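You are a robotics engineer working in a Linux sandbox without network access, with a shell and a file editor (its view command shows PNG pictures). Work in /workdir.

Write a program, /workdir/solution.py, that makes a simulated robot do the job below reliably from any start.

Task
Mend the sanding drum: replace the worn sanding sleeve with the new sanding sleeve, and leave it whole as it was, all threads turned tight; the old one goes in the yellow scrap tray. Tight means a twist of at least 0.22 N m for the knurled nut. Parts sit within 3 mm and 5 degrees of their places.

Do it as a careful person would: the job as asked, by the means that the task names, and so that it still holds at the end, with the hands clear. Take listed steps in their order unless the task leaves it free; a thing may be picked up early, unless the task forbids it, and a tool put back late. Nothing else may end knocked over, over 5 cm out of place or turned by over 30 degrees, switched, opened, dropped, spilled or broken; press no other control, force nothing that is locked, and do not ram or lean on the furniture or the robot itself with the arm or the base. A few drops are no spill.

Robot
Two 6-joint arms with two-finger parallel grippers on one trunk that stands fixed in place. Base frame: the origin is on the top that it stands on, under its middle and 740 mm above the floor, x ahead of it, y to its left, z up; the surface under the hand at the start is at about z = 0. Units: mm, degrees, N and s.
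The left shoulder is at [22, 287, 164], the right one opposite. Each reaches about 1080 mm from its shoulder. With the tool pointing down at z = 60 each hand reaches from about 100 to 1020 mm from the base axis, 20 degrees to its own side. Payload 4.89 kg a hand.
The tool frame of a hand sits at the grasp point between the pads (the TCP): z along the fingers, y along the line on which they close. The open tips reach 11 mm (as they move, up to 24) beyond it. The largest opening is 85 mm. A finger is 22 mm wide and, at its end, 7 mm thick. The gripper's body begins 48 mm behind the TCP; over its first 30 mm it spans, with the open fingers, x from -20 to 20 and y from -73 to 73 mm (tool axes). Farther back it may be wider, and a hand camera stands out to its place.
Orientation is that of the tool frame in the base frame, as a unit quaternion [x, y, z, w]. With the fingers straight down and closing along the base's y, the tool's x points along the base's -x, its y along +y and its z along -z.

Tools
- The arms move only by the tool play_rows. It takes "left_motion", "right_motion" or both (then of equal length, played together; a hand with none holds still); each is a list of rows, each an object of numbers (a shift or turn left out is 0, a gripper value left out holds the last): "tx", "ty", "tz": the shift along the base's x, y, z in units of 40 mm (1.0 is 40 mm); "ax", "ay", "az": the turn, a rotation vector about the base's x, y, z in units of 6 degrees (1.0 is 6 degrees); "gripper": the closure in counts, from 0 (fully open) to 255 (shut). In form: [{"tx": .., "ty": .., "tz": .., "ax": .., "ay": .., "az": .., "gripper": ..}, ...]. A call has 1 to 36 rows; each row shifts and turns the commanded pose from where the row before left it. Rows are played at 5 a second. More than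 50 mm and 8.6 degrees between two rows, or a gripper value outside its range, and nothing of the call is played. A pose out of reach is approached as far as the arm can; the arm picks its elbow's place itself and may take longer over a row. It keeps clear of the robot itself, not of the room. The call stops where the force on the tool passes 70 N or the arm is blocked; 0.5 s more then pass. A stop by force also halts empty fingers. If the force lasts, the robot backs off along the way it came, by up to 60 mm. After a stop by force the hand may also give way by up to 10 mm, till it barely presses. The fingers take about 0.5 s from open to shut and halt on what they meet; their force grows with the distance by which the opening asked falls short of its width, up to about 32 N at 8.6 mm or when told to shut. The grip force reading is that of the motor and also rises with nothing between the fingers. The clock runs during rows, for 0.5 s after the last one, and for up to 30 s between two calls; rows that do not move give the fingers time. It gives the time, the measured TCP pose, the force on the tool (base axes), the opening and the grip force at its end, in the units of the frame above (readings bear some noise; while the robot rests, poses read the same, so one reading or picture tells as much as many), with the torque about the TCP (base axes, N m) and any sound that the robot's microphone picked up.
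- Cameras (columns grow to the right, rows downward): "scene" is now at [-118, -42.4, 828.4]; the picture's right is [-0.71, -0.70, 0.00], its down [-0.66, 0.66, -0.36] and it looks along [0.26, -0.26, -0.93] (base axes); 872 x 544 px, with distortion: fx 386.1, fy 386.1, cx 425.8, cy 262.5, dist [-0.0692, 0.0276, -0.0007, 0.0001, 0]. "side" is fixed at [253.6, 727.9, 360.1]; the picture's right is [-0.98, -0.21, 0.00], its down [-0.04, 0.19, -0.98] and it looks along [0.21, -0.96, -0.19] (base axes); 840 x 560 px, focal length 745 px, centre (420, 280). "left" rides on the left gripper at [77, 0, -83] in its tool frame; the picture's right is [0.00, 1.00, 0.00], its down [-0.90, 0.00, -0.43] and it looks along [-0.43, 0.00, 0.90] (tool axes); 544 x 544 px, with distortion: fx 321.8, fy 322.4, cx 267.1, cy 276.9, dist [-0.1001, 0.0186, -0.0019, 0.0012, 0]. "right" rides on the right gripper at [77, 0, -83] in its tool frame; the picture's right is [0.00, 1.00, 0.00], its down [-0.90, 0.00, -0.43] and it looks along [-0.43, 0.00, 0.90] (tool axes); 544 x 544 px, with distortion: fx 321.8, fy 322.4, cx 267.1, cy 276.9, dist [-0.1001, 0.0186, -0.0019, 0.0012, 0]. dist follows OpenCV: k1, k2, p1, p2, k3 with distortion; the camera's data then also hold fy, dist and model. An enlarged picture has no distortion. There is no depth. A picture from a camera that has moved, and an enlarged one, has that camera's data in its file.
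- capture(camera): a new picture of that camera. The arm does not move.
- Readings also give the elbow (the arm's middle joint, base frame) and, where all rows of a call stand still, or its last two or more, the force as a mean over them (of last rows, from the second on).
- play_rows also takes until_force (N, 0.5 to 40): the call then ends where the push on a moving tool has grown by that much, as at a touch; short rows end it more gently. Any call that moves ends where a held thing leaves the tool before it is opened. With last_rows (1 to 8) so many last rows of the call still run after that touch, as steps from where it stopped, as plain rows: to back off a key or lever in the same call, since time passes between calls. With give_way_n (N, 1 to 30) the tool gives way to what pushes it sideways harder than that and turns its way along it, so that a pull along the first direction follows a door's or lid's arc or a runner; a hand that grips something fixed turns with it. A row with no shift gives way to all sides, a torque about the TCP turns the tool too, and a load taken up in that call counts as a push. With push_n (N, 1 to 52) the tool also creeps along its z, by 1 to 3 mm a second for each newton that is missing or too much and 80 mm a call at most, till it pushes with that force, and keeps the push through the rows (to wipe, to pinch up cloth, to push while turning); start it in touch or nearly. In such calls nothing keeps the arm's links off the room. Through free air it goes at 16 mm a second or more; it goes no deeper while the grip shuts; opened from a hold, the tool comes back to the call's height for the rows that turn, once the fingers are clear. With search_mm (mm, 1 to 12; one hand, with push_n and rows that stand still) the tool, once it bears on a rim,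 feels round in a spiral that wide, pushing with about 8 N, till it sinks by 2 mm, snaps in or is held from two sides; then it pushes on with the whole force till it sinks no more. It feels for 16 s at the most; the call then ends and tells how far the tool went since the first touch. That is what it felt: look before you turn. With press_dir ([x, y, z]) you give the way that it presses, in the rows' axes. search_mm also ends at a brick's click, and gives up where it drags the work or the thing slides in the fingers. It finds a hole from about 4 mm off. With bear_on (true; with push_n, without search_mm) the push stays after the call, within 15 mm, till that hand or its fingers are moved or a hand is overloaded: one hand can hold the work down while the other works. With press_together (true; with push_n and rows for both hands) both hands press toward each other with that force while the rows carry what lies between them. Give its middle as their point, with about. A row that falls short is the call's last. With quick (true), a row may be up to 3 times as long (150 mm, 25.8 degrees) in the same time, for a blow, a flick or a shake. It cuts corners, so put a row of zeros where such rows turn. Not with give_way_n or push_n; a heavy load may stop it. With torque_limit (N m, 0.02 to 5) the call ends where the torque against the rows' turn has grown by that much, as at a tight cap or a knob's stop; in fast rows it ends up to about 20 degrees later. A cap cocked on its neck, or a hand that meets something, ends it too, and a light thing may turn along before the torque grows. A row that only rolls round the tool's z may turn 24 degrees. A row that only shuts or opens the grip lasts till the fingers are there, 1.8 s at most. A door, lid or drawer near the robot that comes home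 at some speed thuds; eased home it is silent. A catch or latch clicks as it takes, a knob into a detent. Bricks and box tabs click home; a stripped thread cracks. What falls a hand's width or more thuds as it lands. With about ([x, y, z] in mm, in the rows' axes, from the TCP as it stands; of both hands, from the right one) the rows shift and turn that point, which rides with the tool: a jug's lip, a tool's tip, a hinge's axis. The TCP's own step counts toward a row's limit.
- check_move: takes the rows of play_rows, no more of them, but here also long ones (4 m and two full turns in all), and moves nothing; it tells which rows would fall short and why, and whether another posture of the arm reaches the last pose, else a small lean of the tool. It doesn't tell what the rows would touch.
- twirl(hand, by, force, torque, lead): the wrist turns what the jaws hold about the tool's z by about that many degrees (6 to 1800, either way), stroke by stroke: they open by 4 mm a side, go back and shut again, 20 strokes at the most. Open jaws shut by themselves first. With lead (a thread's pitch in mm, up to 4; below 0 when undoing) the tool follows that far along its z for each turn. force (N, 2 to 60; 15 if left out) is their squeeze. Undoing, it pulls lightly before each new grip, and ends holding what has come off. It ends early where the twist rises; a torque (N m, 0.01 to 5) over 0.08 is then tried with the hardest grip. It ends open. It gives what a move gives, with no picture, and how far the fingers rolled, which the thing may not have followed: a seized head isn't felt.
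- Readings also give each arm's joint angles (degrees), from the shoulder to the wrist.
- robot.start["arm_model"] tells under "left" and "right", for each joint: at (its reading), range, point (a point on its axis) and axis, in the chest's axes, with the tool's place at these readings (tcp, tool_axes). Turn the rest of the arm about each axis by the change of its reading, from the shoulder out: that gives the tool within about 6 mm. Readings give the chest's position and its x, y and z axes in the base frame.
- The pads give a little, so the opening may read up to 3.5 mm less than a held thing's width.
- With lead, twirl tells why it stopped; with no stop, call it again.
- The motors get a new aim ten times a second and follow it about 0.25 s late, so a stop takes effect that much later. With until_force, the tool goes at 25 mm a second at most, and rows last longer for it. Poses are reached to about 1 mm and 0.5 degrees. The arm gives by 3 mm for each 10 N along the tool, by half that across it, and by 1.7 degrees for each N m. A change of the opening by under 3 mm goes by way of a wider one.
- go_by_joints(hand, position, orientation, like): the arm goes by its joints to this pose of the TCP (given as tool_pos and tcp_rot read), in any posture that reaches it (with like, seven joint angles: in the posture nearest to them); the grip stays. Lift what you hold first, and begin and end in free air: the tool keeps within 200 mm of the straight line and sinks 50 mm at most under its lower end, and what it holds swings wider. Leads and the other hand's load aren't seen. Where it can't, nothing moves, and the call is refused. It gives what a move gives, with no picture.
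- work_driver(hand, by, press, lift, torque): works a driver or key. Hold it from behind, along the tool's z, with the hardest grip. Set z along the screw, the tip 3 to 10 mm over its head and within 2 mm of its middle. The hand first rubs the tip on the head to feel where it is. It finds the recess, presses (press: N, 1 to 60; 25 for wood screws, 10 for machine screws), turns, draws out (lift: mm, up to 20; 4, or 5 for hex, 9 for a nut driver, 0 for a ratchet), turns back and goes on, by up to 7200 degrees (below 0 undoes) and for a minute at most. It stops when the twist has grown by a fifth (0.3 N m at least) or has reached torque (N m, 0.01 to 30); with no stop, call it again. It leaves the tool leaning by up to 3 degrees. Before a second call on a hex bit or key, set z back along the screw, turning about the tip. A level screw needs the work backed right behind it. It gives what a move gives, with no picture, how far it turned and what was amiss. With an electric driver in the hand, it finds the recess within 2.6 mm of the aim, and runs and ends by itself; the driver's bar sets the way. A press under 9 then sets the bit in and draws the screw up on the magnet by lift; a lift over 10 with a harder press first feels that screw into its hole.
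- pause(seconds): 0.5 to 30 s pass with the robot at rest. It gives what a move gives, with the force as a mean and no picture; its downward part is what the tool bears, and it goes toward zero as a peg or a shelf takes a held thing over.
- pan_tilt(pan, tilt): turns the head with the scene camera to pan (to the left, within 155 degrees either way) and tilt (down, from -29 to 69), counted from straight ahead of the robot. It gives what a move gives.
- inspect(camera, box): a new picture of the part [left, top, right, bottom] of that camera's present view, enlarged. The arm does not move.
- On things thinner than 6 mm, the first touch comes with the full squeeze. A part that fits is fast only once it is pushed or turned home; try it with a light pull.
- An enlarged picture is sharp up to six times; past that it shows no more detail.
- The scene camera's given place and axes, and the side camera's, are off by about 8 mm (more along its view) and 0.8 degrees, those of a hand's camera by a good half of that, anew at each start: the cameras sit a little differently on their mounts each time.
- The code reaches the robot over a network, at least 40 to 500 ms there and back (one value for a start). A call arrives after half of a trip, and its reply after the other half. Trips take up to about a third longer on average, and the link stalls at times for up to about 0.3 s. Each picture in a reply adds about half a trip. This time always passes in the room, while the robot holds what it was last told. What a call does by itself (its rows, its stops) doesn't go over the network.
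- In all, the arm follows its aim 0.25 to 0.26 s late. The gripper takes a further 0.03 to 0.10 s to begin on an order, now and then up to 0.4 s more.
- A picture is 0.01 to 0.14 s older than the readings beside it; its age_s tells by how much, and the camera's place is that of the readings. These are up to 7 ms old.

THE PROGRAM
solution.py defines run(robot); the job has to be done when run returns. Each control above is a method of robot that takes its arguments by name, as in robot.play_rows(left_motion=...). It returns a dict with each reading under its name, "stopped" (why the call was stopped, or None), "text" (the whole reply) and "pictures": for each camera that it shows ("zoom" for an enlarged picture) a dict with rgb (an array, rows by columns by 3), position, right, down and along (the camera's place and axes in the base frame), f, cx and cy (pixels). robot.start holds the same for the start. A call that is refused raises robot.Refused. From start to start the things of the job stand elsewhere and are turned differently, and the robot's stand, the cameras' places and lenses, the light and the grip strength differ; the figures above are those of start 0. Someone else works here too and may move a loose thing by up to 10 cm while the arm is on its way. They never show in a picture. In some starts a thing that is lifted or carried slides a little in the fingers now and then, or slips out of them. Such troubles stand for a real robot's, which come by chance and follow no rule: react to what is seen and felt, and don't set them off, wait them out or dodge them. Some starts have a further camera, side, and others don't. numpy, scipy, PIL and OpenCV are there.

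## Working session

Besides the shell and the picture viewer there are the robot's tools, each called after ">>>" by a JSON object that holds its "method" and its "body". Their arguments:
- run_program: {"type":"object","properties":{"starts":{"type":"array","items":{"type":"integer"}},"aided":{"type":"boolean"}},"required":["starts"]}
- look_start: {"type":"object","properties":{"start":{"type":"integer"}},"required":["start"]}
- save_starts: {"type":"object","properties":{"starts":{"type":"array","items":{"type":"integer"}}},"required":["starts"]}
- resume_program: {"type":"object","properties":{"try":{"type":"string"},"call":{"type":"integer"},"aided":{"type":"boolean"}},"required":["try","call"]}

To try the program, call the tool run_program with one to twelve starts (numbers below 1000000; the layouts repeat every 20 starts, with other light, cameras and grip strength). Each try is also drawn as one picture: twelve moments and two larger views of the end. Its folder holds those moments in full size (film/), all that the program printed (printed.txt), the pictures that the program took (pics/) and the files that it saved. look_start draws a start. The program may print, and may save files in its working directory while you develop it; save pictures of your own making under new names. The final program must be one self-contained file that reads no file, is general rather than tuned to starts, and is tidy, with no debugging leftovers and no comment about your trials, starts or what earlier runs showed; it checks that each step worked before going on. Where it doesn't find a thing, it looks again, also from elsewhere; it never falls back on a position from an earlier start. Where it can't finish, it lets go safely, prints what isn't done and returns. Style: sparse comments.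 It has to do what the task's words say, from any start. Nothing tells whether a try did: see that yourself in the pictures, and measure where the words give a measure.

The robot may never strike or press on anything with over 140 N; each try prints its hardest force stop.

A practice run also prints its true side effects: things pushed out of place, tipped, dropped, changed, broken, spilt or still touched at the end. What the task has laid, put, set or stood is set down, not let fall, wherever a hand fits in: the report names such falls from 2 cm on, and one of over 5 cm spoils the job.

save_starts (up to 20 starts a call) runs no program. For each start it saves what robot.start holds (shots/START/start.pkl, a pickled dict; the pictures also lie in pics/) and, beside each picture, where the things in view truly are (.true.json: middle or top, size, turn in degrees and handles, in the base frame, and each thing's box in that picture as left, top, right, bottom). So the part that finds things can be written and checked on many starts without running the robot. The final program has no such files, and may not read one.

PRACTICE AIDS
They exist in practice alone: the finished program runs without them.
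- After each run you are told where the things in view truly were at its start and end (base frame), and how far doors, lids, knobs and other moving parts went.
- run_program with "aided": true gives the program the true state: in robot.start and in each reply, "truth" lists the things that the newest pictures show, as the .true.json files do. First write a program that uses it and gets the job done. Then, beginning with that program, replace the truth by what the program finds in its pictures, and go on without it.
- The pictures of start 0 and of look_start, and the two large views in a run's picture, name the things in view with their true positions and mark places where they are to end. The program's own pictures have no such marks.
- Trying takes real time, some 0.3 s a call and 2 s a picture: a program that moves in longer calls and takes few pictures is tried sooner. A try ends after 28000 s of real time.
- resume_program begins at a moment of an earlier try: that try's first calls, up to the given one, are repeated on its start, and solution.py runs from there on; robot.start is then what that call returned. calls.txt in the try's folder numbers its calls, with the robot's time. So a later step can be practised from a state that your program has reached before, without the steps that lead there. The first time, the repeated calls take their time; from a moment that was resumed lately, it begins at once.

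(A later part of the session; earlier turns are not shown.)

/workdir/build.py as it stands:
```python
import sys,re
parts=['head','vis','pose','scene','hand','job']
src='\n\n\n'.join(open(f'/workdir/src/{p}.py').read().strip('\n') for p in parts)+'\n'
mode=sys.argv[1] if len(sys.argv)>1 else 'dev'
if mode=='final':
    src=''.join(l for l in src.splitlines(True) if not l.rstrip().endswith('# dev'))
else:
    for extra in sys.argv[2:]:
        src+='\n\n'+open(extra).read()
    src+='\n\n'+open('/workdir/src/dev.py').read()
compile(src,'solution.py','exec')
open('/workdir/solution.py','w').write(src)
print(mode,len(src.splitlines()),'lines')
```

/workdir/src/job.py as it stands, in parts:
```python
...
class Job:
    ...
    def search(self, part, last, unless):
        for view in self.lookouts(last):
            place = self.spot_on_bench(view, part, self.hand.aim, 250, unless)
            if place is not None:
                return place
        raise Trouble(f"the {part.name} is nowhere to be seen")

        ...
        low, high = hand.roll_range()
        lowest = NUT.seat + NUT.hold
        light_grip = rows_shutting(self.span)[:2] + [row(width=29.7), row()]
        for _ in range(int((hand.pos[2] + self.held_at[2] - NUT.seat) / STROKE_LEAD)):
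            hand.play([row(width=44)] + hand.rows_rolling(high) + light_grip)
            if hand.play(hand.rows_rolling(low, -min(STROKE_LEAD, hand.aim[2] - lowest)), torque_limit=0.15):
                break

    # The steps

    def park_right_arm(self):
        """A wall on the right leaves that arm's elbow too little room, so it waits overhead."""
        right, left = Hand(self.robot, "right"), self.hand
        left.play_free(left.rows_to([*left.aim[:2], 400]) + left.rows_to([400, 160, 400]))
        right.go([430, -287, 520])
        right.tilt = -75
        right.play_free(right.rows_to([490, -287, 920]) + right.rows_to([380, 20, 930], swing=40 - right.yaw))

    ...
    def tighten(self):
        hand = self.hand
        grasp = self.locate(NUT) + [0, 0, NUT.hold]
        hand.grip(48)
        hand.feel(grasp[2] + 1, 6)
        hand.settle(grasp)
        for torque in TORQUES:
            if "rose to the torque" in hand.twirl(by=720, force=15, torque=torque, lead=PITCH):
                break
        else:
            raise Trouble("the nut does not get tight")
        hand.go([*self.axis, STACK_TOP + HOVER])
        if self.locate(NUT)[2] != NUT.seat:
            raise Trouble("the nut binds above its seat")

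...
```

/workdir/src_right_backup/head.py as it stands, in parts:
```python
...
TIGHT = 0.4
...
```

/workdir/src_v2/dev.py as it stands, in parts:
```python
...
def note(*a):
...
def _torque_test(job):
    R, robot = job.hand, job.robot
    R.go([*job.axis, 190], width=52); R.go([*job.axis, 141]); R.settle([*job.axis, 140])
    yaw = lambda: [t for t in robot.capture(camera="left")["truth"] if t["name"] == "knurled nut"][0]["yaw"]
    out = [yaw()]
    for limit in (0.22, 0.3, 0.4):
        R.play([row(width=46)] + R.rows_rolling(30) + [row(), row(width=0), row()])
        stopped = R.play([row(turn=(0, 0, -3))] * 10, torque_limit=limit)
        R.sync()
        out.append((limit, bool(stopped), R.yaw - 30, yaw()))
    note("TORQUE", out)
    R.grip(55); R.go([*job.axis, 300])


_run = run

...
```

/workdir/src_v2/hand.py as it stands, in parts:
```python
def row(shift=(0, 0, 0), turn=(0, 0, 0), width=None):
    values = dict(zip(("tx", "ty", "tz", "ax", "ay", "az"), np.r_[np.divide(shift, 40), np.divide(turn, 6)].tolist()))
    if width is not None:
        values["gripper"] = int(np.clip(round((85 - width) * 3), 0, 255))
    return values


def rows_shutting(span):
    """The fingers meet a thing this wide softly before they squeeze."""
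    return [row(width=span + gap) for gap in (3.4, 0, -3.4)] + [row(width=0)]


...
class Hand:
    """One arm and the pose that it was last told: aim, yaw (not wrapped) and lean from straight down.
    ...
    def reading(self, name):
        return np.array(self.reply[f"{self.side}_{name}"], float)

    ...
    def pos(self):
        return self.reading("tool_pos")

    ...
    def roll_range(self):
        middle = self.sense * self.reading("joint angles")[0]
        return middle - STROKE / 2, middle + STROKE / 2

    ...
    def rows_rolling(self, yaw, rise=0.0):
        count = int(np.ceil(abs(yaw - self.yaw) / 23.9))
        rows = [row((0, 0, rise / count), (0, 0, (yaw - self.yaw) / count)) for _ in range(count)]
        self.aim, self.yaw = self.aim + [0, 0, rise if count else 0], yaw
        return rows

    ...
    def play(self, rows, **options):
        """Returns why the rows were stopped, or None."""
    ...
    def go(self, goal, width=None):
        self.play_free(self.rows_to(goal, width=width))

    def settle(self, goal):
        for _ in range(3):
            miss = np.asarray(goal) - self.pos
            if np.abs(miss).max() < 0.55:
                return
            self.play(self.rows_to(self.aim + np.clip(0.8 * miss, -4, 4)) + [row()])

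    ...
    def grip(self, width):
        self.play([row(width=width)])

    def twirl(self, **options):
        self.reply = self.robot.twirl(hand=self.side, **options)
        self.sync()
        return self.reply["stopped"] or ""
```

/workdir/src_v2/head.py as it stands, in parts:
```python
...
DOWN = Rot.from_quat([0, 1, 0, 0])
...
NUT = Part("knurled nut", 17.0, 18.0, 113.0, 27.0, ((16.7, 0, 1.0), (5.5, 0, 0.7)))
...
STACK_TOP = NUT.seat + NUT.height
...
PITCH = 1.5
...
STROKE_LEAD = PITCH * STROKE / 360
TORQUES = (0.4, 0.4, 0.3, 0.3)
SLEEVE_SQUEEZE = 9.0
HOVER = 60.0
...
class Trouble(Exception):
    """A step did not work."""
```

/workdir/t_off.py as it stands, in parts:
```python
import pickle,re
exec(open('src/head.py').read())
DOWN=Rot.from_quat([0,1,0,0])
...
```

```bash
cd /workdir && for d in runs/034_start1* runs/028_start7* runs/035_*; do python3 - $d <<'EOF'
import sys,re
L=open(sys.argv[1]+'/log.txt').read().split('\n')
i=max(k for k,l in enumerate(L) if l.startswith('STEP tighten'))
tw=[re.search(r'\[fingers.*',l).group(0) for l in L[i:] if ' twirl ' in l]
last=[l for l in L[:i] if 'torque_=0.15' in l][-1]
ys=[re.search(r'knurled=\S*?/(-?\d+)',l).group(1) for l in L[i:] if l.startswith('PIC') and 'knurled' in l]
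tq=[l for l in L if l.startswith('TORQUE')]
print(sys.argv[1][5:], 'last rundown', re.search(r'p=\S+ \S+ (\S+)',last).group(1), 'stop' if 'stopped' in last else 'full', ys, tw, tq[0][7:].replace('.00','').replace('True ','') if tq else '')
EOF
done
```

```text
034_start100 last rundown 139.8 full ['-117', '31'] ['[fingers rolled: 204.0 strokes: 4]'] [31 [0.22 -1.62 31] [0.30 -13.56 32] [0.40 -14.02 32]]
034_start103 last rundown 139.3 full ['-127', '24'] ['[fingers rolled: 218.0 strokes: 4]'] [24 [0.22 0.02 24] [0.30 -0.82 24] [0.40 -23.35 23]]
034_start108 last rundown 139.7 full ['-111', '32'] ['[fingers rolled: 204.0 strokes: 4]'] [32 [0.22 -0.93 32] [0.30 -13.56 32] [0.40 -14.02 32]]
034_start109 last rundown 139.4 full ['-127', '24'] ['[fingers rolled: 193.0 strokes: 4]'] [24 [0.22 -0.09 24] [0.30 -1.04 24] [0.40 -0.93 24]]
034_start112 last rundown 138.8 full ['-125', '26'] ['[fingers rolled: 194.0 strokes: 4]'] [26 [0.22 -0.68 26] [0.30 -20.13 26] [0.40 -20.94 25]]
034_start114 last rundown 139.9 full ['-130', '1'] ['[fingers rolled: 218.0 strokes: 4]'] [1 [0.22 -1.04 1] [0.30 -14.13 1] [0.40 -14.37 1]]
034_start115 last rundown 140.7 full ['-121', '28'] ['[fingers rolled: 208.0 strokes: 4]'] [28 [0.22 -0.09 28] [0.30 -18.29 28] [0.40 -18.98 28]]
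034_start116 last rundown 138.8 full ['-122', '28'] ['[fingers rolled: 208.0 strokes: 4]'] [28 [0.22 -1.04 28] [0.30 -0.68 29] [0.40 -17.14 29]]
034_start118 last rundown 139.6 full ['-126', '25'] ['[fingers rolled: 194.0 strokes: 4]'] [25 [0.22 -0.45 26] [0.30 -20.71 25] [0.40 -20.94 25]]
034_start119 last rundown 138.2 full ['-127', '23'] ['[fingers rolled: 218.0 strokes: 4]'] [23 [0.22 0.13 23] [0.30 -0.34 23] [0.40 -23.12 23]]
028_start75 last rundown 139.3 full ['-121', '28'] ['[fingers rolled: 208.0 strokes: 4]'] [28 [0.22 -1.04 28] [0.30 -1.51 28] [0.40 -17.95 28]]
028_start76 last rundown 139.3 full ['-122', '27'] ['[fingers rolled: 208.0 strokes: 4]'] [27 [0.22 -0.45 27] [0.30 -0.20 27] [0.40 -18.75 27]]
028_start78 last rundown 140.4 full ['-126', '25'] ['[fingers rolled: 193.0 strokes: 4]'] [25 [0.22 -0.34 25] [0.30 -0.45 25] [0.40 -20.82 25]]
035_start101 last rundown 139.4 stop ['-77', '-96'] ['[fingers rolled: 11.0 strokes: 2]'] [-96 [0.22 -1.51 -99] [0.30 0.13 -102] [0.40 -3.07 -106]]
035_start117 last rundown 139.8 full ['118', '-102'] ['[fingers rolled: 208.0 strokes: 4]'] [-102 [0.22 -0.82 -104] [0.30 -0.68 -104] [0.40 -0.68 -104]]
035_start124 last rundown 138.5 full ['79', '-141'] ['[fingers rolled: 194.0 strokes: 4]'] [-141 [0.22 -5.40 -141] [0.30 -5.65 -141] [0.40 -6.35 -141]]
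035_start125 last rundown 139.0 stop ['-92', '-104'] ['[fingers rolled: 21.0 strokes: 2]'] [-104 [0.22 -0.34 -105] [0.30 0.13 -105] [0.40 -1.04 -105]]
035_start126 last rundown 138.7 stop ['-91', '-103'] ['[fingers rolled: 21.0 strokes: 2]'] [-103 [0.22 0.02 -103] [0.30 -0.09 -104] [0.40 -0.57 -105]]
035_start127 last rundown 139.2 stop ['-92', '-101'] ['[fingers rolled: 15.0 strokes: 2]'] [-101 [0.22 0.02 -103] [0.30 -0.09 -104] [0.40 -0.82 -105]]
035_start130 last rundown 138.8 stop ['-171', '-176'] ['[fingers rolled: 1.0 strokes: 2]'] [-176 [0.22 -9.96 -175] [0.30 -9.38 -175] [0.40 -10.19 -175]]
035_start131 last rundown 138.7 stop ['-77', '-101'] ['[fingers rolled: 11.0 strokes: 2]'] [-101 [0.22 0.13 -102] [0.30 -0.34 -103] [0.40 -0.34 -105]]Traceback (most recent call last):
  File "<stdin>", line 5, in <module>
IndexError: list index out of range
Traceback (most recent call last):
  File "<stdin>", line 4, in <module>
AttributeError: 'NoneType' object has no attribute 'group'
Traceback (most recent call last):
  File "<stdin>", line 5, in <module>
IndexError: list index out of range
```

```bash
cd /workdir && cat > exp_twist.py <<'EOF'
def run(robot):
    R = Hand(robot, "left")
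    def yaw():
        return [(t["name"][:5], t["yaw"]) for t in robot.capture(camera="left")["truth"] if t["name"] in ("knurled nut", "guide disc")]
    print("start yaw", yaw())
    for torque in (0.4, 0.4, 0.4, 0.5, 0.5, 0.6, 0.6):
        s = R.twirl(by=720, force=15, torque=torque, lead=PITCH)
        print(torque, s, re.findall(r"fingers rolled: \S+|strokes: \S+|[Ss]ound.*", R.reply["text"]), R.reply["t"], R.pos[2], round(R.yaw), yaw())
import re
EOF
python3 build.py dev exp_twist.py
```

```text
dev 1286 lines
```

>>> {"method": "resume_program", "body": {"try": "035_start101", "call": 228, "aided": true}}

```text
start 101: the program ran to its end; ended at 557 s after 15 calls; force stops 0; side effects: none; picture: runs/037_start101/film.png
truly, at the start (base frame, mm): new sanding sleeve middle [351.0, -24.0, 25.0], turned 33.0 degrees; pressure plate middle [350.0, 82.0, 97.0], turned -90.0 degrees; guide disc middle [350.0, 82.0, 107.0], turned -90.0 degrees; knurled nut middle [350.0, 82.0, 122.0], turned -90.0 degrees; worn sanding sleeve middle [350.0, 82.0, 67.0], turned -90.0 degrees; drum scrap top [370.0, -218.0, 4.0], turned -90.0 degrees; leaflet middle [570.0, 149.0, 133.0], turned -85.0 degrees; yellow scrap tray middle [370.0, -218.0, 15.0], turned -90.0 degrees
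truly, at the end (base frame, mm): new sanding sleeve middle [350.0, 82.0, 67.0], turned -27.0 degrees; pressure plate middle [350.0, 82.0, 96.0], turned -77.0 degrees; guide disc middle [350.0, 82.0, 107.0], turned 145.0 degrees; knurled nut middle [350.0, 82.0, 122.0], turned -109.0 degrees; worn sanding sleeve middle [370.0, -220.0, 29.0], turned -90.0 degrees; drum scrap top [370.0, -218.0, 4.0], turned -90.0 degrees; leaflet middle [570.0, 149.0, 133.0], turned -85.0 degrees; yellow scrap tray middle [370.0, -218.0, 15.0], turned -90.0 degrees
start yaw [('guide', 145.0), ('knurl', -100.0)]
0.4 the twist at the wrist rose to the torque asked for ['fingers rolled: 1.0', 'strokes: 2'] 485.8 137.5 32 [('guide', 145.0), ('knurl', -103.0)]
0.4 the twist at the wrist rose to the torque asked for ['fingers rolled: 1.0', 'strokes: 2'] 497.2 137.8 31 [('guide', 145.0), ('knurl', -105.0)]
0.4 the twist at the wrist rose to the torque asked for ['fingers rolled: 1.0', 'strokes: 2'] 509.1 137.8 28 [('guide', 145.0), ('knurl', -107.0)]
0.5 the twist at the wrist rose to the torque asked for ['fingers rolled: 1.0', 'strokes: 2'] 520.7 137.9 26 [('guide', 145.0), ('knurl', -109.0)]
0.5 the twist at the wrist rose to the torque asked for ['fingers rolled: 1.0', 'strokes: 2'] 532.2 138.0 25 [('guide', 145.0), ('knurl', -109.0)]
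0.6 the twist at the wrist rose to the torque asked for ['fingers rolled: 1.0', 'strokes: 2'] 544.1 138.1 24 [('guide', 145.0), ('knurl', -109.0)]
0.6 the twist at the wrist rose to the torque asked for ['fingers rolled: 1.0', 'strokes: 2'] 556.2 138.2 24 [('guide', 145.0), ('knurl', -109.0)]
t 556.2 calls 15
```

```bash
cd /workdir && cat runs/*/log.txt | grep " twirl " | sed 's/.*ff=[0-9.]* //; s/\[fingers.*//' | sort | uniq -c; cat runs/0[23]*/log.txt | grep -o "torque_=0.22.*ff=[0-9.]*" | sed 's/.*ff=//' | sort -n | awk '{a[NR]=$1} END{print a[1],a[int(NR/2)],a[NR],NR}'
cat > exp_twist.py <<'EOF'
def run(robot):
    R = Hand(robot, "left")
    axis = np.array([349.9, 82.1])
    yaw = lambda: [t for t in robot.capture(camera="left")["truth"] if t["name"] == "knurled nut"][0]["yaw"]
    R.go([*axis, 190], width=52); R.go([*axis, 141]); R.settle([*axis, 140])
    n = yaw()
    y0 = (n + 15) % 30
    R.play([row(width=46)] + R.rows_rolling(y0) + [row(), row()])
    h0 = (R.rot * DOWN.inv()).as_euler("xyz", degrees=True)[2]
    R.play(rows_shutting(34) + [row(), row()])
    print("grip", R.width, R.squeeze, "nut", yaw())
    cmd = h0
    for i in range(16):
        ms, lag = [], []
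        for k in range(8):
            R.play([row(turn=(0, 0, -0.4))]); cmd -= 0.4
            ms.append(R.reading("moment")[2]); lag.append((R.rot * DOWN.inv()).as_euler("xyz", degrees=True)[2] - cmd)
        print(f"cmd {cmd:.1f} w {R.width} Mz {np.mean(ms):.2f}+-{np.std(ms):.2f} lag/1.7 {np.mean(lag)/1.7:.2f} nut {yaw()}")
EOF
python3 build.py dev exp_twist.py
```

```text
      7  
     74 the twist at the wrist rose to the torque asked for 
      1 the twist at the wrist rose to the torque asked for [hardest press of base, trunk or arm so far: 72 N stops so far: 3 fingers rolled: 194.0 strokes: 4]
      1 the twist at the wrist rose to the torque asked for [stops so far: 1, the hardest at 70 N fingers rolled: 207.0 strokes: 4]
28.0 35.5 44.9 62
dev 1295 lines
```

>>> {"method": "resume_program", "body": {"try": "035_start101", "call": 221, "aided": true}}

```text
start 101: the program ran to its end; ended at 580 s after 152 calls; force stops 0; side effects: drum nut is still touched; picture: runs/038_start101/film.png
truly, at the start (base frame, mm): new sanding sleeve middle [351.0, -24.0, 25.0], turned 33.0 degrees; pressure plate middle [350.0, 82.0, 97.0], turned -90.0 degrees; guide disc middle [350.0, 82.0, 107.0], turned -90.0 degrees; knurled nut middle [350.0, 82.0, 122.0], turned -90.0 degrees; worn sanding sleeve middle [350.0, 82.0, 67.0], turned -90.0 degrees; drum scrap top [370.0, -218.0, 4.0], turned -90.0 degrees; leaflet middle [570.0, 149.0, 133.0], turned -85.0 degrees; yellow scrap tray middle [370.0, -218.0, 15.0], turned -90.0 degrees
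truly, at the end (base frame, mm): new sanding sleeve middle [350.0, 82.0, 67.0], turned -27.0 degrees; pressure plate middle [350.0, 82.0, 96.0], turned -77.0 degrees; guide disc middle [350.0, 82.0, 107.0], turned 144.0 degrees; knurled nut middle [350.0, 82.0, 122.0], turned -110.0 degrees; worn sanding sleeve middle [370.0, -220.0, 29.0], turned -90.0 degrees; drum scrap top [370.0, -218.0, 4.0], turned -90.0 degrees; leaflet middle [570.0, 149.0, 133.0], turned -85.0 degrees; yellow scrap tray middle [370.0, -218.0, 15.0], turned -90.0 degrees
grip 32.8 42.9 nut -73.0
cmd -0.9 w 32.8 Mz 0.01+-0.06 lag/1.7 0.01 nut -76.0
cmd -4.1 w 32.8 Mz 0.08+-0.07 lag/1.7 -0.02 nut -79.0
cmd -7.3 w 32.8 Mz 0.11+-0.05 lag/1.7 0.10 nut -82.0
cmd -10.5 w 32.8 Mz 0.12+-0.06 lag/1.7 0.15 nut -85.0
cmd -13.7 w 32.8 Mz 0.12+-0.08 lag/1.7 0.15 nut -88.0
cmd -16.9 w 32.8 Mz 0.21+-0.08 lag/1.7 0.20 nut -91.0
cmd -20.1 w 32.8 Mz 0.09+-0.09 lag/1.7 0.16 nut -94.0
cmd -23.3 w 32.8 Mz 0.13+-0.17 lag/1.7 0.20 nut -97.0
cmd -26.5 w 32.8 Mz 0.19+-0.19 lag/1.7 0.22 nut -100.0
cmd -29.7 w 33.0 Mz 0.26+-0.16 lag/1.7 0.25 nut -102.0
cmd -32.9 w 33.0 Mz 0.41+-0.20 lag/1.7 0.30 nut -104.0
cmd -36.1 w 33.0 Mz 0.47+-0.21 lag/1.7 0.42 nut -106.0
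cmd -39.3 w 33.6 Mz 0.48+-0.20 lag/1.7 0.46 nut -108.0
cmd -42.5 w 33.6 Mz 0.34+-0.12 lag/1.7 0.31 nut -109.0
cmd -45.7 w 33.6 Mz 0.41+-0.08 lag/1.7 0.26 nut -110.0
cmd -48.9 w 34.0 Mz 0.32+-0.23 lag/1.7 0.21 nut -110.0
t 579.2 calls 152
```

```bash
cd /workdir && grep -o "torque_=0.22.*ff=[0-9.]*" runs/0[23]*/log.txt | sed 's/\/log.txt.*ff=/ /; s/runs\///' | sort -k2 -n | awk '{printf "%s=%s ", $1, $2} END{print ""}'; grep -hi "crack\|sound\|click" runs/03[678]*/log.txt | head; for d in runs/035_*; do echo $d $(grep -n " twirl " $d/log.txt | grep -o "#[0-9]*"); done
```

```text
034_start108=28.0 023_start71=28.5 020_start38=28.8 028_start98=28.8 034_start112=29.7 024_start91=29.9 028_start94=30.0 034_start117=30.2 024_start89=30.3 028_start99=30.8 035_start131=30.8 035_start117=31.1 034_start103=31.3 020_start28=31.5 023_start69=31.6 024_start90=31.6 024_start80=31.9 028_start95=32.1 024_start84=32.7 028_start76=33.4 035_start125=33.4 024_start87=33.7 023_start64=34.0 034_start118=34.0 034_start119=34.3 024_start81=34.4 020_start31=34.5 020_start27=34.6 034_start115=34.7 024_start85=35.3 020_start39=35.5 024_start86=35.5 034_start100=35.7 024_start88=35.9 020_start26=36.1 023_start61=36.5 024_start83=36.7 035_start126=37.0 034_start114=37.2 035_start124=37.8 028_start92=38.1 028_start93=38.2 028_start77=38.3 023_start67=38.5 028_start96=38.7 028_start75=38.9 028_start78=39.0 020_start35=39.2 024_start82=39.5 020_start24=39.7 035_start127=39.7 034_start116=39.8 020_start32=39.9 028_start97=40.6 020_start20=40.8 034_start109=41.1 020_start34=41.2 020_start36=41.5 023_start70=42.5 035_start101=43.4 034_start101=43.9 035_start130=44.9 
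runs/035_start101 #228
runs/035_start117 #226
runs/035_start124 #231
runs/035_start125 #219
runs/035_start126 #235
runs/035_start127 #264
runs/035_start130 #224
runs/035_start131 #239
```

```bash
cd /workdir && cat > exp_twist.py <<'EOF'
import re
def run(robot):
    R = Hand(robot, "left")
    yaw = lambda: [t for t in robot.capture(camera="left")["truth"] if t["name"] == "knurled nut"][0]["yaw"]
    print("start yaw", yaw(), R.pos)
    for torque in (0.6, 0.6, 0.6):
        s = R.twirl(by=60, force=15, torque=torque)
        print(torque, s, re.findall(r"fingers rolled: \S+|strokes: \S+|[Ss]ound.*", R.reply["text"]), R.reply["t"], R.pos, round(R.yaw), yaw())
    y0 = (yaw() + 15) % 30
    R.play([row(width=46)] + R.rows_rolling(y0) + [row(), row()])
    h0 = (R.rot * DOWN.inv()).as_euler("xyz", degrees=True)[2]
    R.play(rows_shutting(34) + [row(), row()])
    print("grip", R.width, R.squeeze, "nut", yaw())
    cmd = h0
    for i in range(6):
        ms, lag = [], []
        for k in range(8):
            R.play([row(turn=(0, 0, -0.4))]); cmd -= 0.4
            ms.append(R.reading("moment")[2]); lag.append((R.rot * DOWN.inv()).as_euler("xyz", degrees=True)[2] - cmd)
        print(f"cmd {cmd:.1f} w {R.width} Mz {np.mean(ms):.2f}+-{np.std(ms):.2f} lag/1.7 {np.mean(lag)/1.7:.2f} nut {yaw()}")
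EOF
python3 build.py dev exp_twist.py
```

```text
dev 1297 lines
```

>>> {"method": "resume_program", "body": {"try": "035_start131", "call": 239, "aided": true}}

```text
start 131: the program ran to its end; ended at 679 s after 65 calls; force stops 0; side effects: none; picture: runs/039_start131/film.png
truly, at the start (base frame, mm): new sanding sleeve middle [185.0, 50.0, 25.0], turned -125.0 degrees; pressure plate middle [300.0, 82.0, 97.0], turned -90.0 degrees; guide disc middle [300.0, 82.0, 107.0], turned -90.0 degrees; knurled nut middle [300.0, 82.0, 122.0], turned -90.0 degrees; worn sanding sleeve middle [300.0, 82.0, 67.0], turned -90.0 degrees; drum scrap top [320.0, -218.0, 4.0], turned -90.0 degrees; leaflet middle [541.0, 114.0, 133.0], turned -96.0 degrees; yellow scrap tray middle [320.0, -218.0, 15.0], turned -90.0 degrees
truly, at the end (base frame, mm): rubber drum middle [300.0, 82.0, 67.0], turned -86.0 degrees; new sanding sleeve middle [300.0, 82.0, 67.0], turned -124.0 degrees; pressure plate middle [220.0, -40.0, 5.0], turned -120.0 degrees; guide disc middle [330.0, -58.0, 6.0], turned -60.0 degrees; knurled nut middle [368.0, 199.0, 9.0], turned -75.0 degrees; worn sanding sleeve middle [320.0, -219.0, 29.0], turned -90.0 degrees; drum scrap top [320.0, -218.0, 4.0], turned -90.0 degrees; leaflet middle [541.0, 114.0, 133.0], turned -96.0 degrees; yellow scrap tray middle [320.0, -218.0, 15.0], turned -90.0 degrees
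start yaw -75.0 [300.   81.9 144.6]
0.6  ['fingers rolled: 60.0', 'strokes: 1'] 593.8 [299.8  82.2 145.6] 36 -75.0
0.6  ['fingers rolled: 60.0', 'strokes: 1'] 601.2 [299.2  82.7 147. ] -24 -75.0
0.6  ['fingers rolled: 60.0', 'strokes: 1'] 609.9 [300.   83.3 147.7] -84 -75.0
grip 9.7 31.1 nut -75.0
cmd -3.4 w 9.7 Mz 0.09+-0.10 lag/1.7 0.32 nut -75.0
cmd -6.6 w 9.7 Mz 0.15+-0.08 lag/1.7 0.30 nut -75.0
cmd -9.8 w 9.7 Mz 0.16+-0.02 lag/1.7 0.30 nut -75.0
cmd -13.0 w 9.1 Mz 0.12+-0.05 lag/1.7 0.27 nut -75.0
cmd -16.2 w 9.1 Mz 0.18+-0.05 lag/1.7 0.35 nut -75.0
cmd -19.4 w 9.1 Mz 0.23+-0.09 lag/1.7 0.40 nut -75.0
t 678.0 calls 65
```

>>> {"method": "resume_program", "body": {"try": "035_start130", "call": 224, "aided": true}}

```text
start 130: the program ran to its end; ended at 622 s after 65 calls; force stops 0; side effects: drum nut is still touched; picture: runs/040_start130/film.png
truly, at the start (base frame, mm): new sanding sleeve middle [290.0, -48.0, 25.0], turned 66.0 degrees; pressure plate middle [300.0, 82.0, 97.0], turned -90.0 degrees; guide disc middle [300.0, 82.0, 107.0], turned -90.0 degrees; knurled nut middle [300.0, 82.0, 122.0], turned -90.0 degrees; worn sanding sleeve middle [300.0, 82.0, 67.0], turned -90.0 degrees; drum scrap top [320.0, -218.0, 4.0], turned -90.0 degrees; leaflet middle [503.0, 177.0, 133.0], turned -89.0 degrees; yellow scrap tray middle [320.0, -218.0, 15.0], turned -90.0 degrees
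truly, at the end (base frame, mm): new sanding sleeve middle [300.0, 82.0, 67.0], turned 63.0 degrees; pressure plate middle [300.0, 82.0, 96.0], turned -90.0 degrees; guide disc middle [300.0, 82.0, 107.0], turned -90.0 degrees; knurled nut middle [300.0, 82.0, 122.0], turned 174.0 degrees; worn sanding sleeve middle [321.0, -218.0, 29.0], turned -90.0 degrees; drum scrap top [320.0, -218.0, 4.0], turned -90.0 degrees; leaflet middle [503.0, 177.0, 133.0], turned -89.0 degrees; yellow scrap tray middle [320.0, -218.0, 15.0], turned -90.0 degrees
start yaw -175.0 [299.7  82.1 139.9]
0.6  ['fingers rolled: 60.0', 'strokes: 3'] 536.9 [300.1  82.1 139.5] -74 179.0
0.6 the twist at the wrist rose to the torque asked for ['fingers rolled: 1.0', 'strokes: 2'] 549.7 [299.9  82.6 138.4] -79 178.0
0.6  ['fingers rolled: 60.0', 'strokes: 1'] 558.2 [300.2  82.4 138.1] -139 177.0
grip 32.9 43.4 nut 177.0
cmd 8.9 w 33.3 Mz 0.31+-0.11 lag/1.7 0.37 nut 177.0
cmd 5.7 w 33.3 Mz 0.41+-0.14 lag/1.7 0.48 nut 176.0
cmd 2.5 w 33.6 Mz 0.43+-0.09 lag/1.7 0.49 nut 175.0
cmd -0.7 w 33.6 Mz 0.28+-0.08 lag/1.7 0.39 nut 174.0
cmd -3.9 w 34.3 Mz 0.24+-0.13 lag/1.7 0.29 nut 174.0
cmd -7.1 w 34.3 Mz 0.22+-0.12 lag/1.7 0.28 nut 174.0
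t 621.2 calls 65
```

```bash
cd /workdir && cp -r src src_v3 && python3 - <<'EOF'
import re
p='src/head.py'; s=open(p).read()
s=s.replace("TORQUES = (0.4, 0.4, 0.3, 0.3)\n","TIGHT, FIRM = 0.22, 0.38\n")
open(p,'w').write(s)
p='src/job.py'; s=open(p).read()
old=s[s.index("        for torque in TORQUES:"):s.index("        hand.go([*self.axis, STACK_TOP + HOVER])")]
print(old)
new='''        if not any("rose to the torque" in hand.twirl(by=720, force=15, torque=0.3, lead=PITCH) for _ in range(3)):
            raise Trouble("the nut does not come to bear")
        self.twist = self.firm_up()
        if self.twist < TIGHT:
            raise Trouble("the nut does not get tight")
'''
s=s.replace(old,new)
s=s.replace('''    # The steps
''','''    def firm_up(self):
        """Turn the nut on degree by degree, and return the twist that it bore: a mean, as the pads chatter."""
        hand, twists, borne = self.hand, [], 0
        hand.play(hand.rows_rolling(np.mean(hand.roll_range()) + 40) + rows_shutting(2 * NUT.radius))
        while borne < FIRM and len(twists) < 75:
            hand.play(hand.rows_rolling(hand.yaw - 1))
            twists.append(hand.reading("moment")[2])
            borne = max(borne, sum(twists[-8:]) / 8)
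        note("FIRM", borne, len(twists), hand.squeeze, np.round(twists, 1))  # dev
        hand.grip(50)
        return borne

    # The steps
''')
s=s.replace("        self.twist = self.firm_up()\n        if self.twist < TIGHT:","        if self.firm_up() < TIGHT:")
open(p,'w').write(s)
p='src/dev.py'; s=open(p).read()
old=s[s.index("    out = [yaw()]"):s.index("    R.grip(55); R.go([*job.axis, 300])")]
new='''    out = [yaw()]
    R.play([row(width=46)] + R.rows_rolling((out[0] + 15) % 30) + [row(), row()])
    R.play(rows_shutting(34) + [row(), row()])
    for i in range(4):
        ms = []
        for k in range(8):
            R.play(R.rows_rolling(R.yaw - 0.4))
            ms.append(R.reading("moment")[2])
        out.append((np.mean(ms), int(yaw())))
    note("TORQUE", out)
'''
open(p,'w').write(s.replace(old,new))
EOF
grep -n "def tighten" -A20 src/job.py; python3 build.py dev
```

```text
        for torque in TORQUES:
            if "rose to the torque" in hand.twirl(by=720, force=15, torque=torque, lead=PITCH):
                break
        else:
            raise Trouble("the nut does not get tight")

556:    def tighten(self):
557-        hand = self.hand
558-        grasp = self.locate(NUT) + [0, 0, NUT.hold]
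559-        hand.grip(48)
560-        hand.feel(grasp[2] + 1, 6)
561-        hand.settle(grasp)
562-        if not any("rose to the torque" in hand.twirl(by=720, force=15, torque=0.3, lead=PITCH) for _ in range(3)):
563-            raise Trouble("the nut does not come to bear")
564-        if self.firm_up() < TIGHT:
565-            raise Trouble("the nut does not get tight")
566-        hand.go([*self.axis, STACK_TOP + HOVER])
567-        if self.locate(NUT)[2] != NUT.seat:
568-            raise Trouble("the nut binds above its seat")
569-
570-    def stand_clear(self):
571-        self.hand.go([*self.hand.aim[:2], 330])
572-
573-    def persist(self, step, *parts):
574-        troubles, fell = [], False
575-        while True:
576-            try:
dev 1289 lines
```

>>> {"method": "run_program", "body": {"starts": [108,71,38,112,130,101,94,124], "aided": true}}

```text
start 108: the program ran to its end; ended at 529 s after 305 calls; force stops 0; side effects: none; picture: runs/041_start108/film.png
truly, at the start (base frame, mm): new sanding sleeve middle [188.0, -118.0, 25.0], turned 101.0 degrees; pressure plate middle [200.0, 32.0, 97.0], turned -90.0 degrees; guide disc middle [200.0, 32.0, 107.0], turned -90.0 degrees; knurled nut middle [200.0, 32.0, 122.0], turned -90.0 degrees; worn sanding sleeve middle [200.0, 32.0, 67.0], turned -90.0 degrees; drum scrap top [220.0, -268.0, 4.0], turned -90.0 degrees; leaflet middle [437.0, 140.0, 133.0], turned -96.0 degrees; yellow scrap tray middle [220.0, -268.0, 15.0], turned -90.0 degrees
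truly, at the end (base frame, mm): new sanding sleeve middle [200.0, 32.0, 67.0], turned 100.0 degrees; pressure plate middle [200.0, 32.0, 96.0], turned -90.0 degrees; guide disc middle [200.0, 32.0, 107.0], turned -30.0 degrees; knurled nut middle [200.0, 32.0, 122.0], turned -83.0 degrees; worn sanding sleeve middle [222.0, -271.0, 29.0], turned -90.0 degrees; drum scrap top [220.0, -268.0, 4.0], turned -90.0 degrees; leaflet middle [437.0, 140.0, 133.0], turned -96.0 degrees; yellow scrap tray middle [220.0, -268.0, 15.0], turned -90.0 degrees
The new sleeve is on the drum, the nut is tight and the worn sleeve is in the tray.
t 529.0 calls 305

start 71: the program ran to its end; ended at 525 s after 307 calls; force stops 0; side effects: none; picture: runs/041_start71/film.png
truly, at the start (base frame, mm): new sanding sleeve middle [185.0, 50.0, 25.0], turned -125.0 degrees; pressure plate middle [300.0, 82.0, 97.0], turned -90.0 degrees; guide disc middle [300.0, 82.0, 107.0], turned -90.0 degrees; knurled nut middle [300.0, 82.0, 122.0], turned -90.0 degrees; worn sanding sleeve middle [300.0, 82.0, 67.0], turned -90.0 degrees; drum scrap top [320.0, -218.0, 4.0], turned -90.0 degrees; leaflet middle [541.0, 114.0, 133.0], turned -96.0 degrees; yellow scrap tray middle [320.0, -218.0, 15.0], turned -90.0 degrees
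truly, at the end (base frame, mm): new sanding sleeve middle [300.0, 82.0, 67.0], turned -99.0 degrees; pressure plate middle [300.0, 82.0, 96.0], turned -90.0 degrees; guide disc middle [300.0, 82.0, 107.0], turned -105.0 degrees; knurled nut middle [300.0, 82.0, 122.0], turned -104.0 degrees; worn sanding sleeve middle [320.0, -219.0, 29.0], turned -92.0 degrees; leaflet middle [541.0, 114.0, 133.0], turned -96.0 degrees; yellow scrap tray middle [320.0, -218.0, 15.0], turned -90.0 degrees
The new sleeve is on the drum, the nut is tight and the worn sleeve is in the tray.
t 524.9 calls 307

start 38: the program ran to its end; ended at 576 s after 304 calls; force stops 0; side effects: none; picture: runs/041_start38/film.png
truly, at the start (base frame, mm): new sanding sleeve middle [168.0, 21.0, 25.0], turned -179.0 degrees; pressure plate middle [300.0, 82.0, 97.0], turned -90.0 degrees; guide disc middle [300.0, 82.0, 107.0], turned -90.0 degrees; knurled nut middle [300.0, 82.0, 122.0], turned -90.0 degrees; worn sanding sleeve middle [300.0, 82.0, 67.0], turned -90.0 degrees; drum scrap top [320.0, -218.0, 4.0], turned -90.0 degrees; leaflet middle [519.0, 160.0, 133.0], turned -89.0 degrees; yellow scrap tray middle [320.0, -218.0, 15.0], turned -90.0 degrees
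truly, at the end (base frame, mm): new sanding sleeve middle [300.0, 82.0, 67.0], turned -135.0 degrees; pressure plate middle [300.0, 82.0, 96.0], turned -91.0 degrees; guide disc middle [300.0, 82.0, 107.0], turned -90.0 degrees; knurled nut middle [300.0, 82.0, 122.0], turned -103.0 degrees; worn sanding sleeve middle [320.0, -220.0, 29.0], turned -90.0 degrees; drum scrap top [320.0, -218.0, 4.0], turned -90.0 degrees; leaflet middle [519.0, 160.0, 133.0], turned -89.0 degrees; yellow scrap tray middle [320.0, -218.0, 15.0], turned -90.0 degrees
The new sleeve is on the drum, the nut is tight and the worn sleeve is in the tray.
t 575.7 calls 304

start 112: the program ran to its end; ended at 533 s after 290 calls; force stops 0; side effects: none; picture: runs/041_start112/film.png
truly, at the start (base frame, mm): new sanding sleeve middle [355.0, -51.0, 25.0], turned -6.0 degrees; pressure plate middle [300.0, 82.0, 97.0], turned -90.0 degrees; guide disc middle [300.0, 82.0, 107.0], turned -90.0 degrees; knurled nut middle [300.0, 82.0, 122.0], turned -90.0 degrees; worn sanding sleeve middle [300.0, 82.0, 67.0], turned -90.0 degrees; drum scrap top [320.0, -218.0, 4.0], turned -90.0 degrees; leaflet middle [512.0, 41.0, 133.0], turned -92.0 degrees; yellow scrap tray middle [320.0, -218.0, 15.0], turned -90.0 degrees
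truly, at the end (base frame, mm): new sanding sleeve middle [300.0, 82.0, 67.0], turned -8.0 degrees; pressure plate middle [300.0, 82.0, 96.0], turned -90.0 degrees; guide disc middle [300.0, 82.0, 107.0], turned -90.0 degrees; knurled nut middle [300.0, 82.0, 122.0], turned -168.0 degrees; worn sanding sleeve middle [321.0, -221.0, 29.0], turned -90.0 degrees; drum scrap top [320.0, -218.0, 4.0], turned -90.0 degrees; leaflet middle [512.0, 41.0, 133.0], turned -92.0 degrees; yellow scrap tray middle [320.0, -218.0, 15.0], turned -90.0 degrees
The new sleeve is on the drum, the nut is tight and the worn sleeve is in the tray.
t 533.1 calls 290

start 130: the program ran to its end; ended at 648 s after 305 calls; force stops 0; side effects: none; picture: runs/041_start130/film.png
truly, at the start (base frame, mm): new sanding sleeve middle [290.0, -48.0, 25.0], turned 66.0 degrees; pressure plate middle [300.0, 82.0, 97.0], turned -90.0 degrees; guide disc middle [300.0, 82.0, 107.0], turned -90.0 degrees; knurled nut middle [300.0, 82.0, 122.0], turned -90.0 degrees; worn sanding sleeve middle [300.0, 82.0, 67.0], turned -90.0 degrees; drum scrap top [320.0, -218.0, 4.0], turned -90.0 degrees; leaflet middle [503.0, 177.0, 133.0], turned -89.0 degrees; yellow scrap tray middle [320.0, -218.0, 15.0], turned -90.0 degrees
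truly, at the end (base frame, mm): new sanding sleeve middle [300.0, 82.0, 67.0], turned 63.0 degrees; pressure plate middle [300.0, 82.0, 96.0], turned -91.0 degrees; guide disc middle [300.0, 82.0, 107.0], turned -90.0 degrees; knurled nut middle [300.0, 82.0, 122.0], turned 174.0 degrees; worn sanding sleeve middle [320.0, -219.0, 29.0], turned -90.0 degrees; drum scrap top [320.0, -218.0, 4.0], turned -90.0 degrees; leaflet middle [503.0, 177.0, 133.0], turned -89.0 degrees; yellow scrap tray middle [320.0, -218.0, 15.0], turned -90.0 degrees
The new sleeve is on the drum, the nut is tight and the worn sleeve is in the tray.
t 647.9 calls 305

start 101: the program ran to its end; ended at 589 s after 322 calls; force stops 0; side effects: none; picture: runs/041_start101/film.png
truly, at the start (base frame, mm): new sanding sleeve middle [351.0, -24.0, 25.0], turned 33.0 degrees; pressure plate middle [350.0, 82.0, 97.0], turned -90.0 degrees; guide disc middle [350.0, 82.0, 107.0], turned -90.0 degrees; knurled nut middle [350.0, 82.0, 122.0], turned -90.0 degrees; worn sanding sleeve middle [350.0, 82.0, 67.0], turned -90.0 degrees; drum scrap top [370.0, -218.0, 4.0], turned -90.0 degrees; leaflet middle [570.0, 149.0, 133.0], turned -85.0 degrees; yellow scrap tray middle [370.0, -218.0, 15.0], turned -90.0 degrees
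truly, at the end (base frame, mm): new sanding sleeve middle [350.0, 82.0, 67.0], turned -27.0 degrees; pressure plate middle [350.0, 82.0, 96.0], turned -101.0 degrees; guide disc middle [350.0, 82.0, 107.0], turned -90.0 degrees; knurled nut middle [350.0, 82.0, 122.0], turned -110.0 degrees; worn sanding sleeve middle [370.0, -219.0, 29.0], turned -97.0 degrees; drum scrap top [370.0, -218.0, 4.0], turned -90.0 degrees; leaflet middle [570.0, 149.0, 133.0], turned -85.0 degrees; yellow scrap tray middle [370.0, -218.0, 15.0], turned -90.0 degrees
#88 t=184.5 TROUBLE take_off the pressure plate does not come off
#104 t=208.1 TROUBLE take_off the pressure plate does not come off
The new sleeve is on the drum, the nut is tight and the worn sleeve is in the tray.
t 589.2 calls 322

start 94: the program ran to its end; ended at 703 s after 330 calls; force stops 0; side effects: none; picture: runs/041_start94/film.png
truly, at the start (base frame, mm): new sanding sleeve middle [170.0, -26.0, 25.0], turned 124.0 degrees; pressure plate middle [250.0, 82.0, 97.0], turned -90.0 degrees; guide disc middle [250.0, 82.0, 107.0], turned -90.0 degrees; knurled nut middle [250.0, 82.0, 122.0], turned -90.0 degrees; worn sanding sleeve middle [250.0, 82.0, 67.0], turned -90.0 degrees; leaflet middle [492.0, 87.0, 133.0], turned -96.0 degrees; yellow scrap tray middle [270.0, -218.0, 15.0], turned -90.0 degrees
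truly, at the end (base frame, mm): new sanding sleeve middle [251.0, 82.0, 67.0], turned 81.0 degrees; pressure plate middle [250.0, 82.0, 96.0], turned -91.0 degrees; guide disc middle [250.0, 82.0, 107.0], turned -91.0 degrees; knurled nut middle [250.0, 82.0, 122.0], turned -98.0 degrees; worn sanding sleeve middle [271.0, -221.0, 29.0], turned -90.0 degrees; leaflet middle [492.0, 87.0, 133.0], turned -96.0 degrees; yellow scrap tray middle [270.0, -218.0, 15.0], turned -90.0 degrees
#173 t=398.9 TROUBLE put_on the guide disc is not between the fingers
The new sleeve is on the drum, the nut is tight and the worn sleeve is in the tray.
t 702.8 calls 330

start 124: the program ran to its end; ended at 600 s after 300 calls; force stops 0; side effects: none; picture: runs/041_start124/film.png
truly, at the start (base frame, mm): new sanding sleeve middle [241.0, -184.0, 25.0], turned 172.0 degrees; pressure plate middle [350.0, -18.0, 97.0], turned -90.0 degrees; guide disc middle [350.0, -18.0, 107.0], turned -90.0 degrees; knurled nut middle [350.0, -18.0, 122.0], turned -90.0 degrees; worn sanding sleeve middle [350.0, -18.0, 67.0], turned -90.0 degrees; drum scrap top [370.0, -318.0, 4.0], turned -90.0 degrees; leaflet middle [578.0, 49.0, 133.0], turned -88.0 degrees; yellow scrap tray middle [370.0, -318.0, 15.0], turned -90.0 degrees
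truly, at the end (base frame, mm): new sanding sleeve middle [349.0, -18.0, 67.0], turned -160.0 degrees; pressure plate middle [350.0, -18.0, 96.0], turned -134.0 degrees; guide disc middle [350.0, -18.0, 107.0], turned -90.0 degrees; knurled nut middle [350.0, -18.0, 122.0], turned -110.0 degrees; worn sanding sleeve middle [369.0, -319.0, 29.0], turned -90.0 degrees; leaflet middle [578.0, 49.0, 133.0], turned -88.0 degrees; yellow scrap tray middle [370.0, -318.0, 15.0], turned -90.0 degrees
#129 t=271.6 TROUBLE put_on the new sleeve is not between the fingers
The new sleeve is on the drum, the nut is tight and the worn sleeve is in the tray.
t 599.9 calls 300
```

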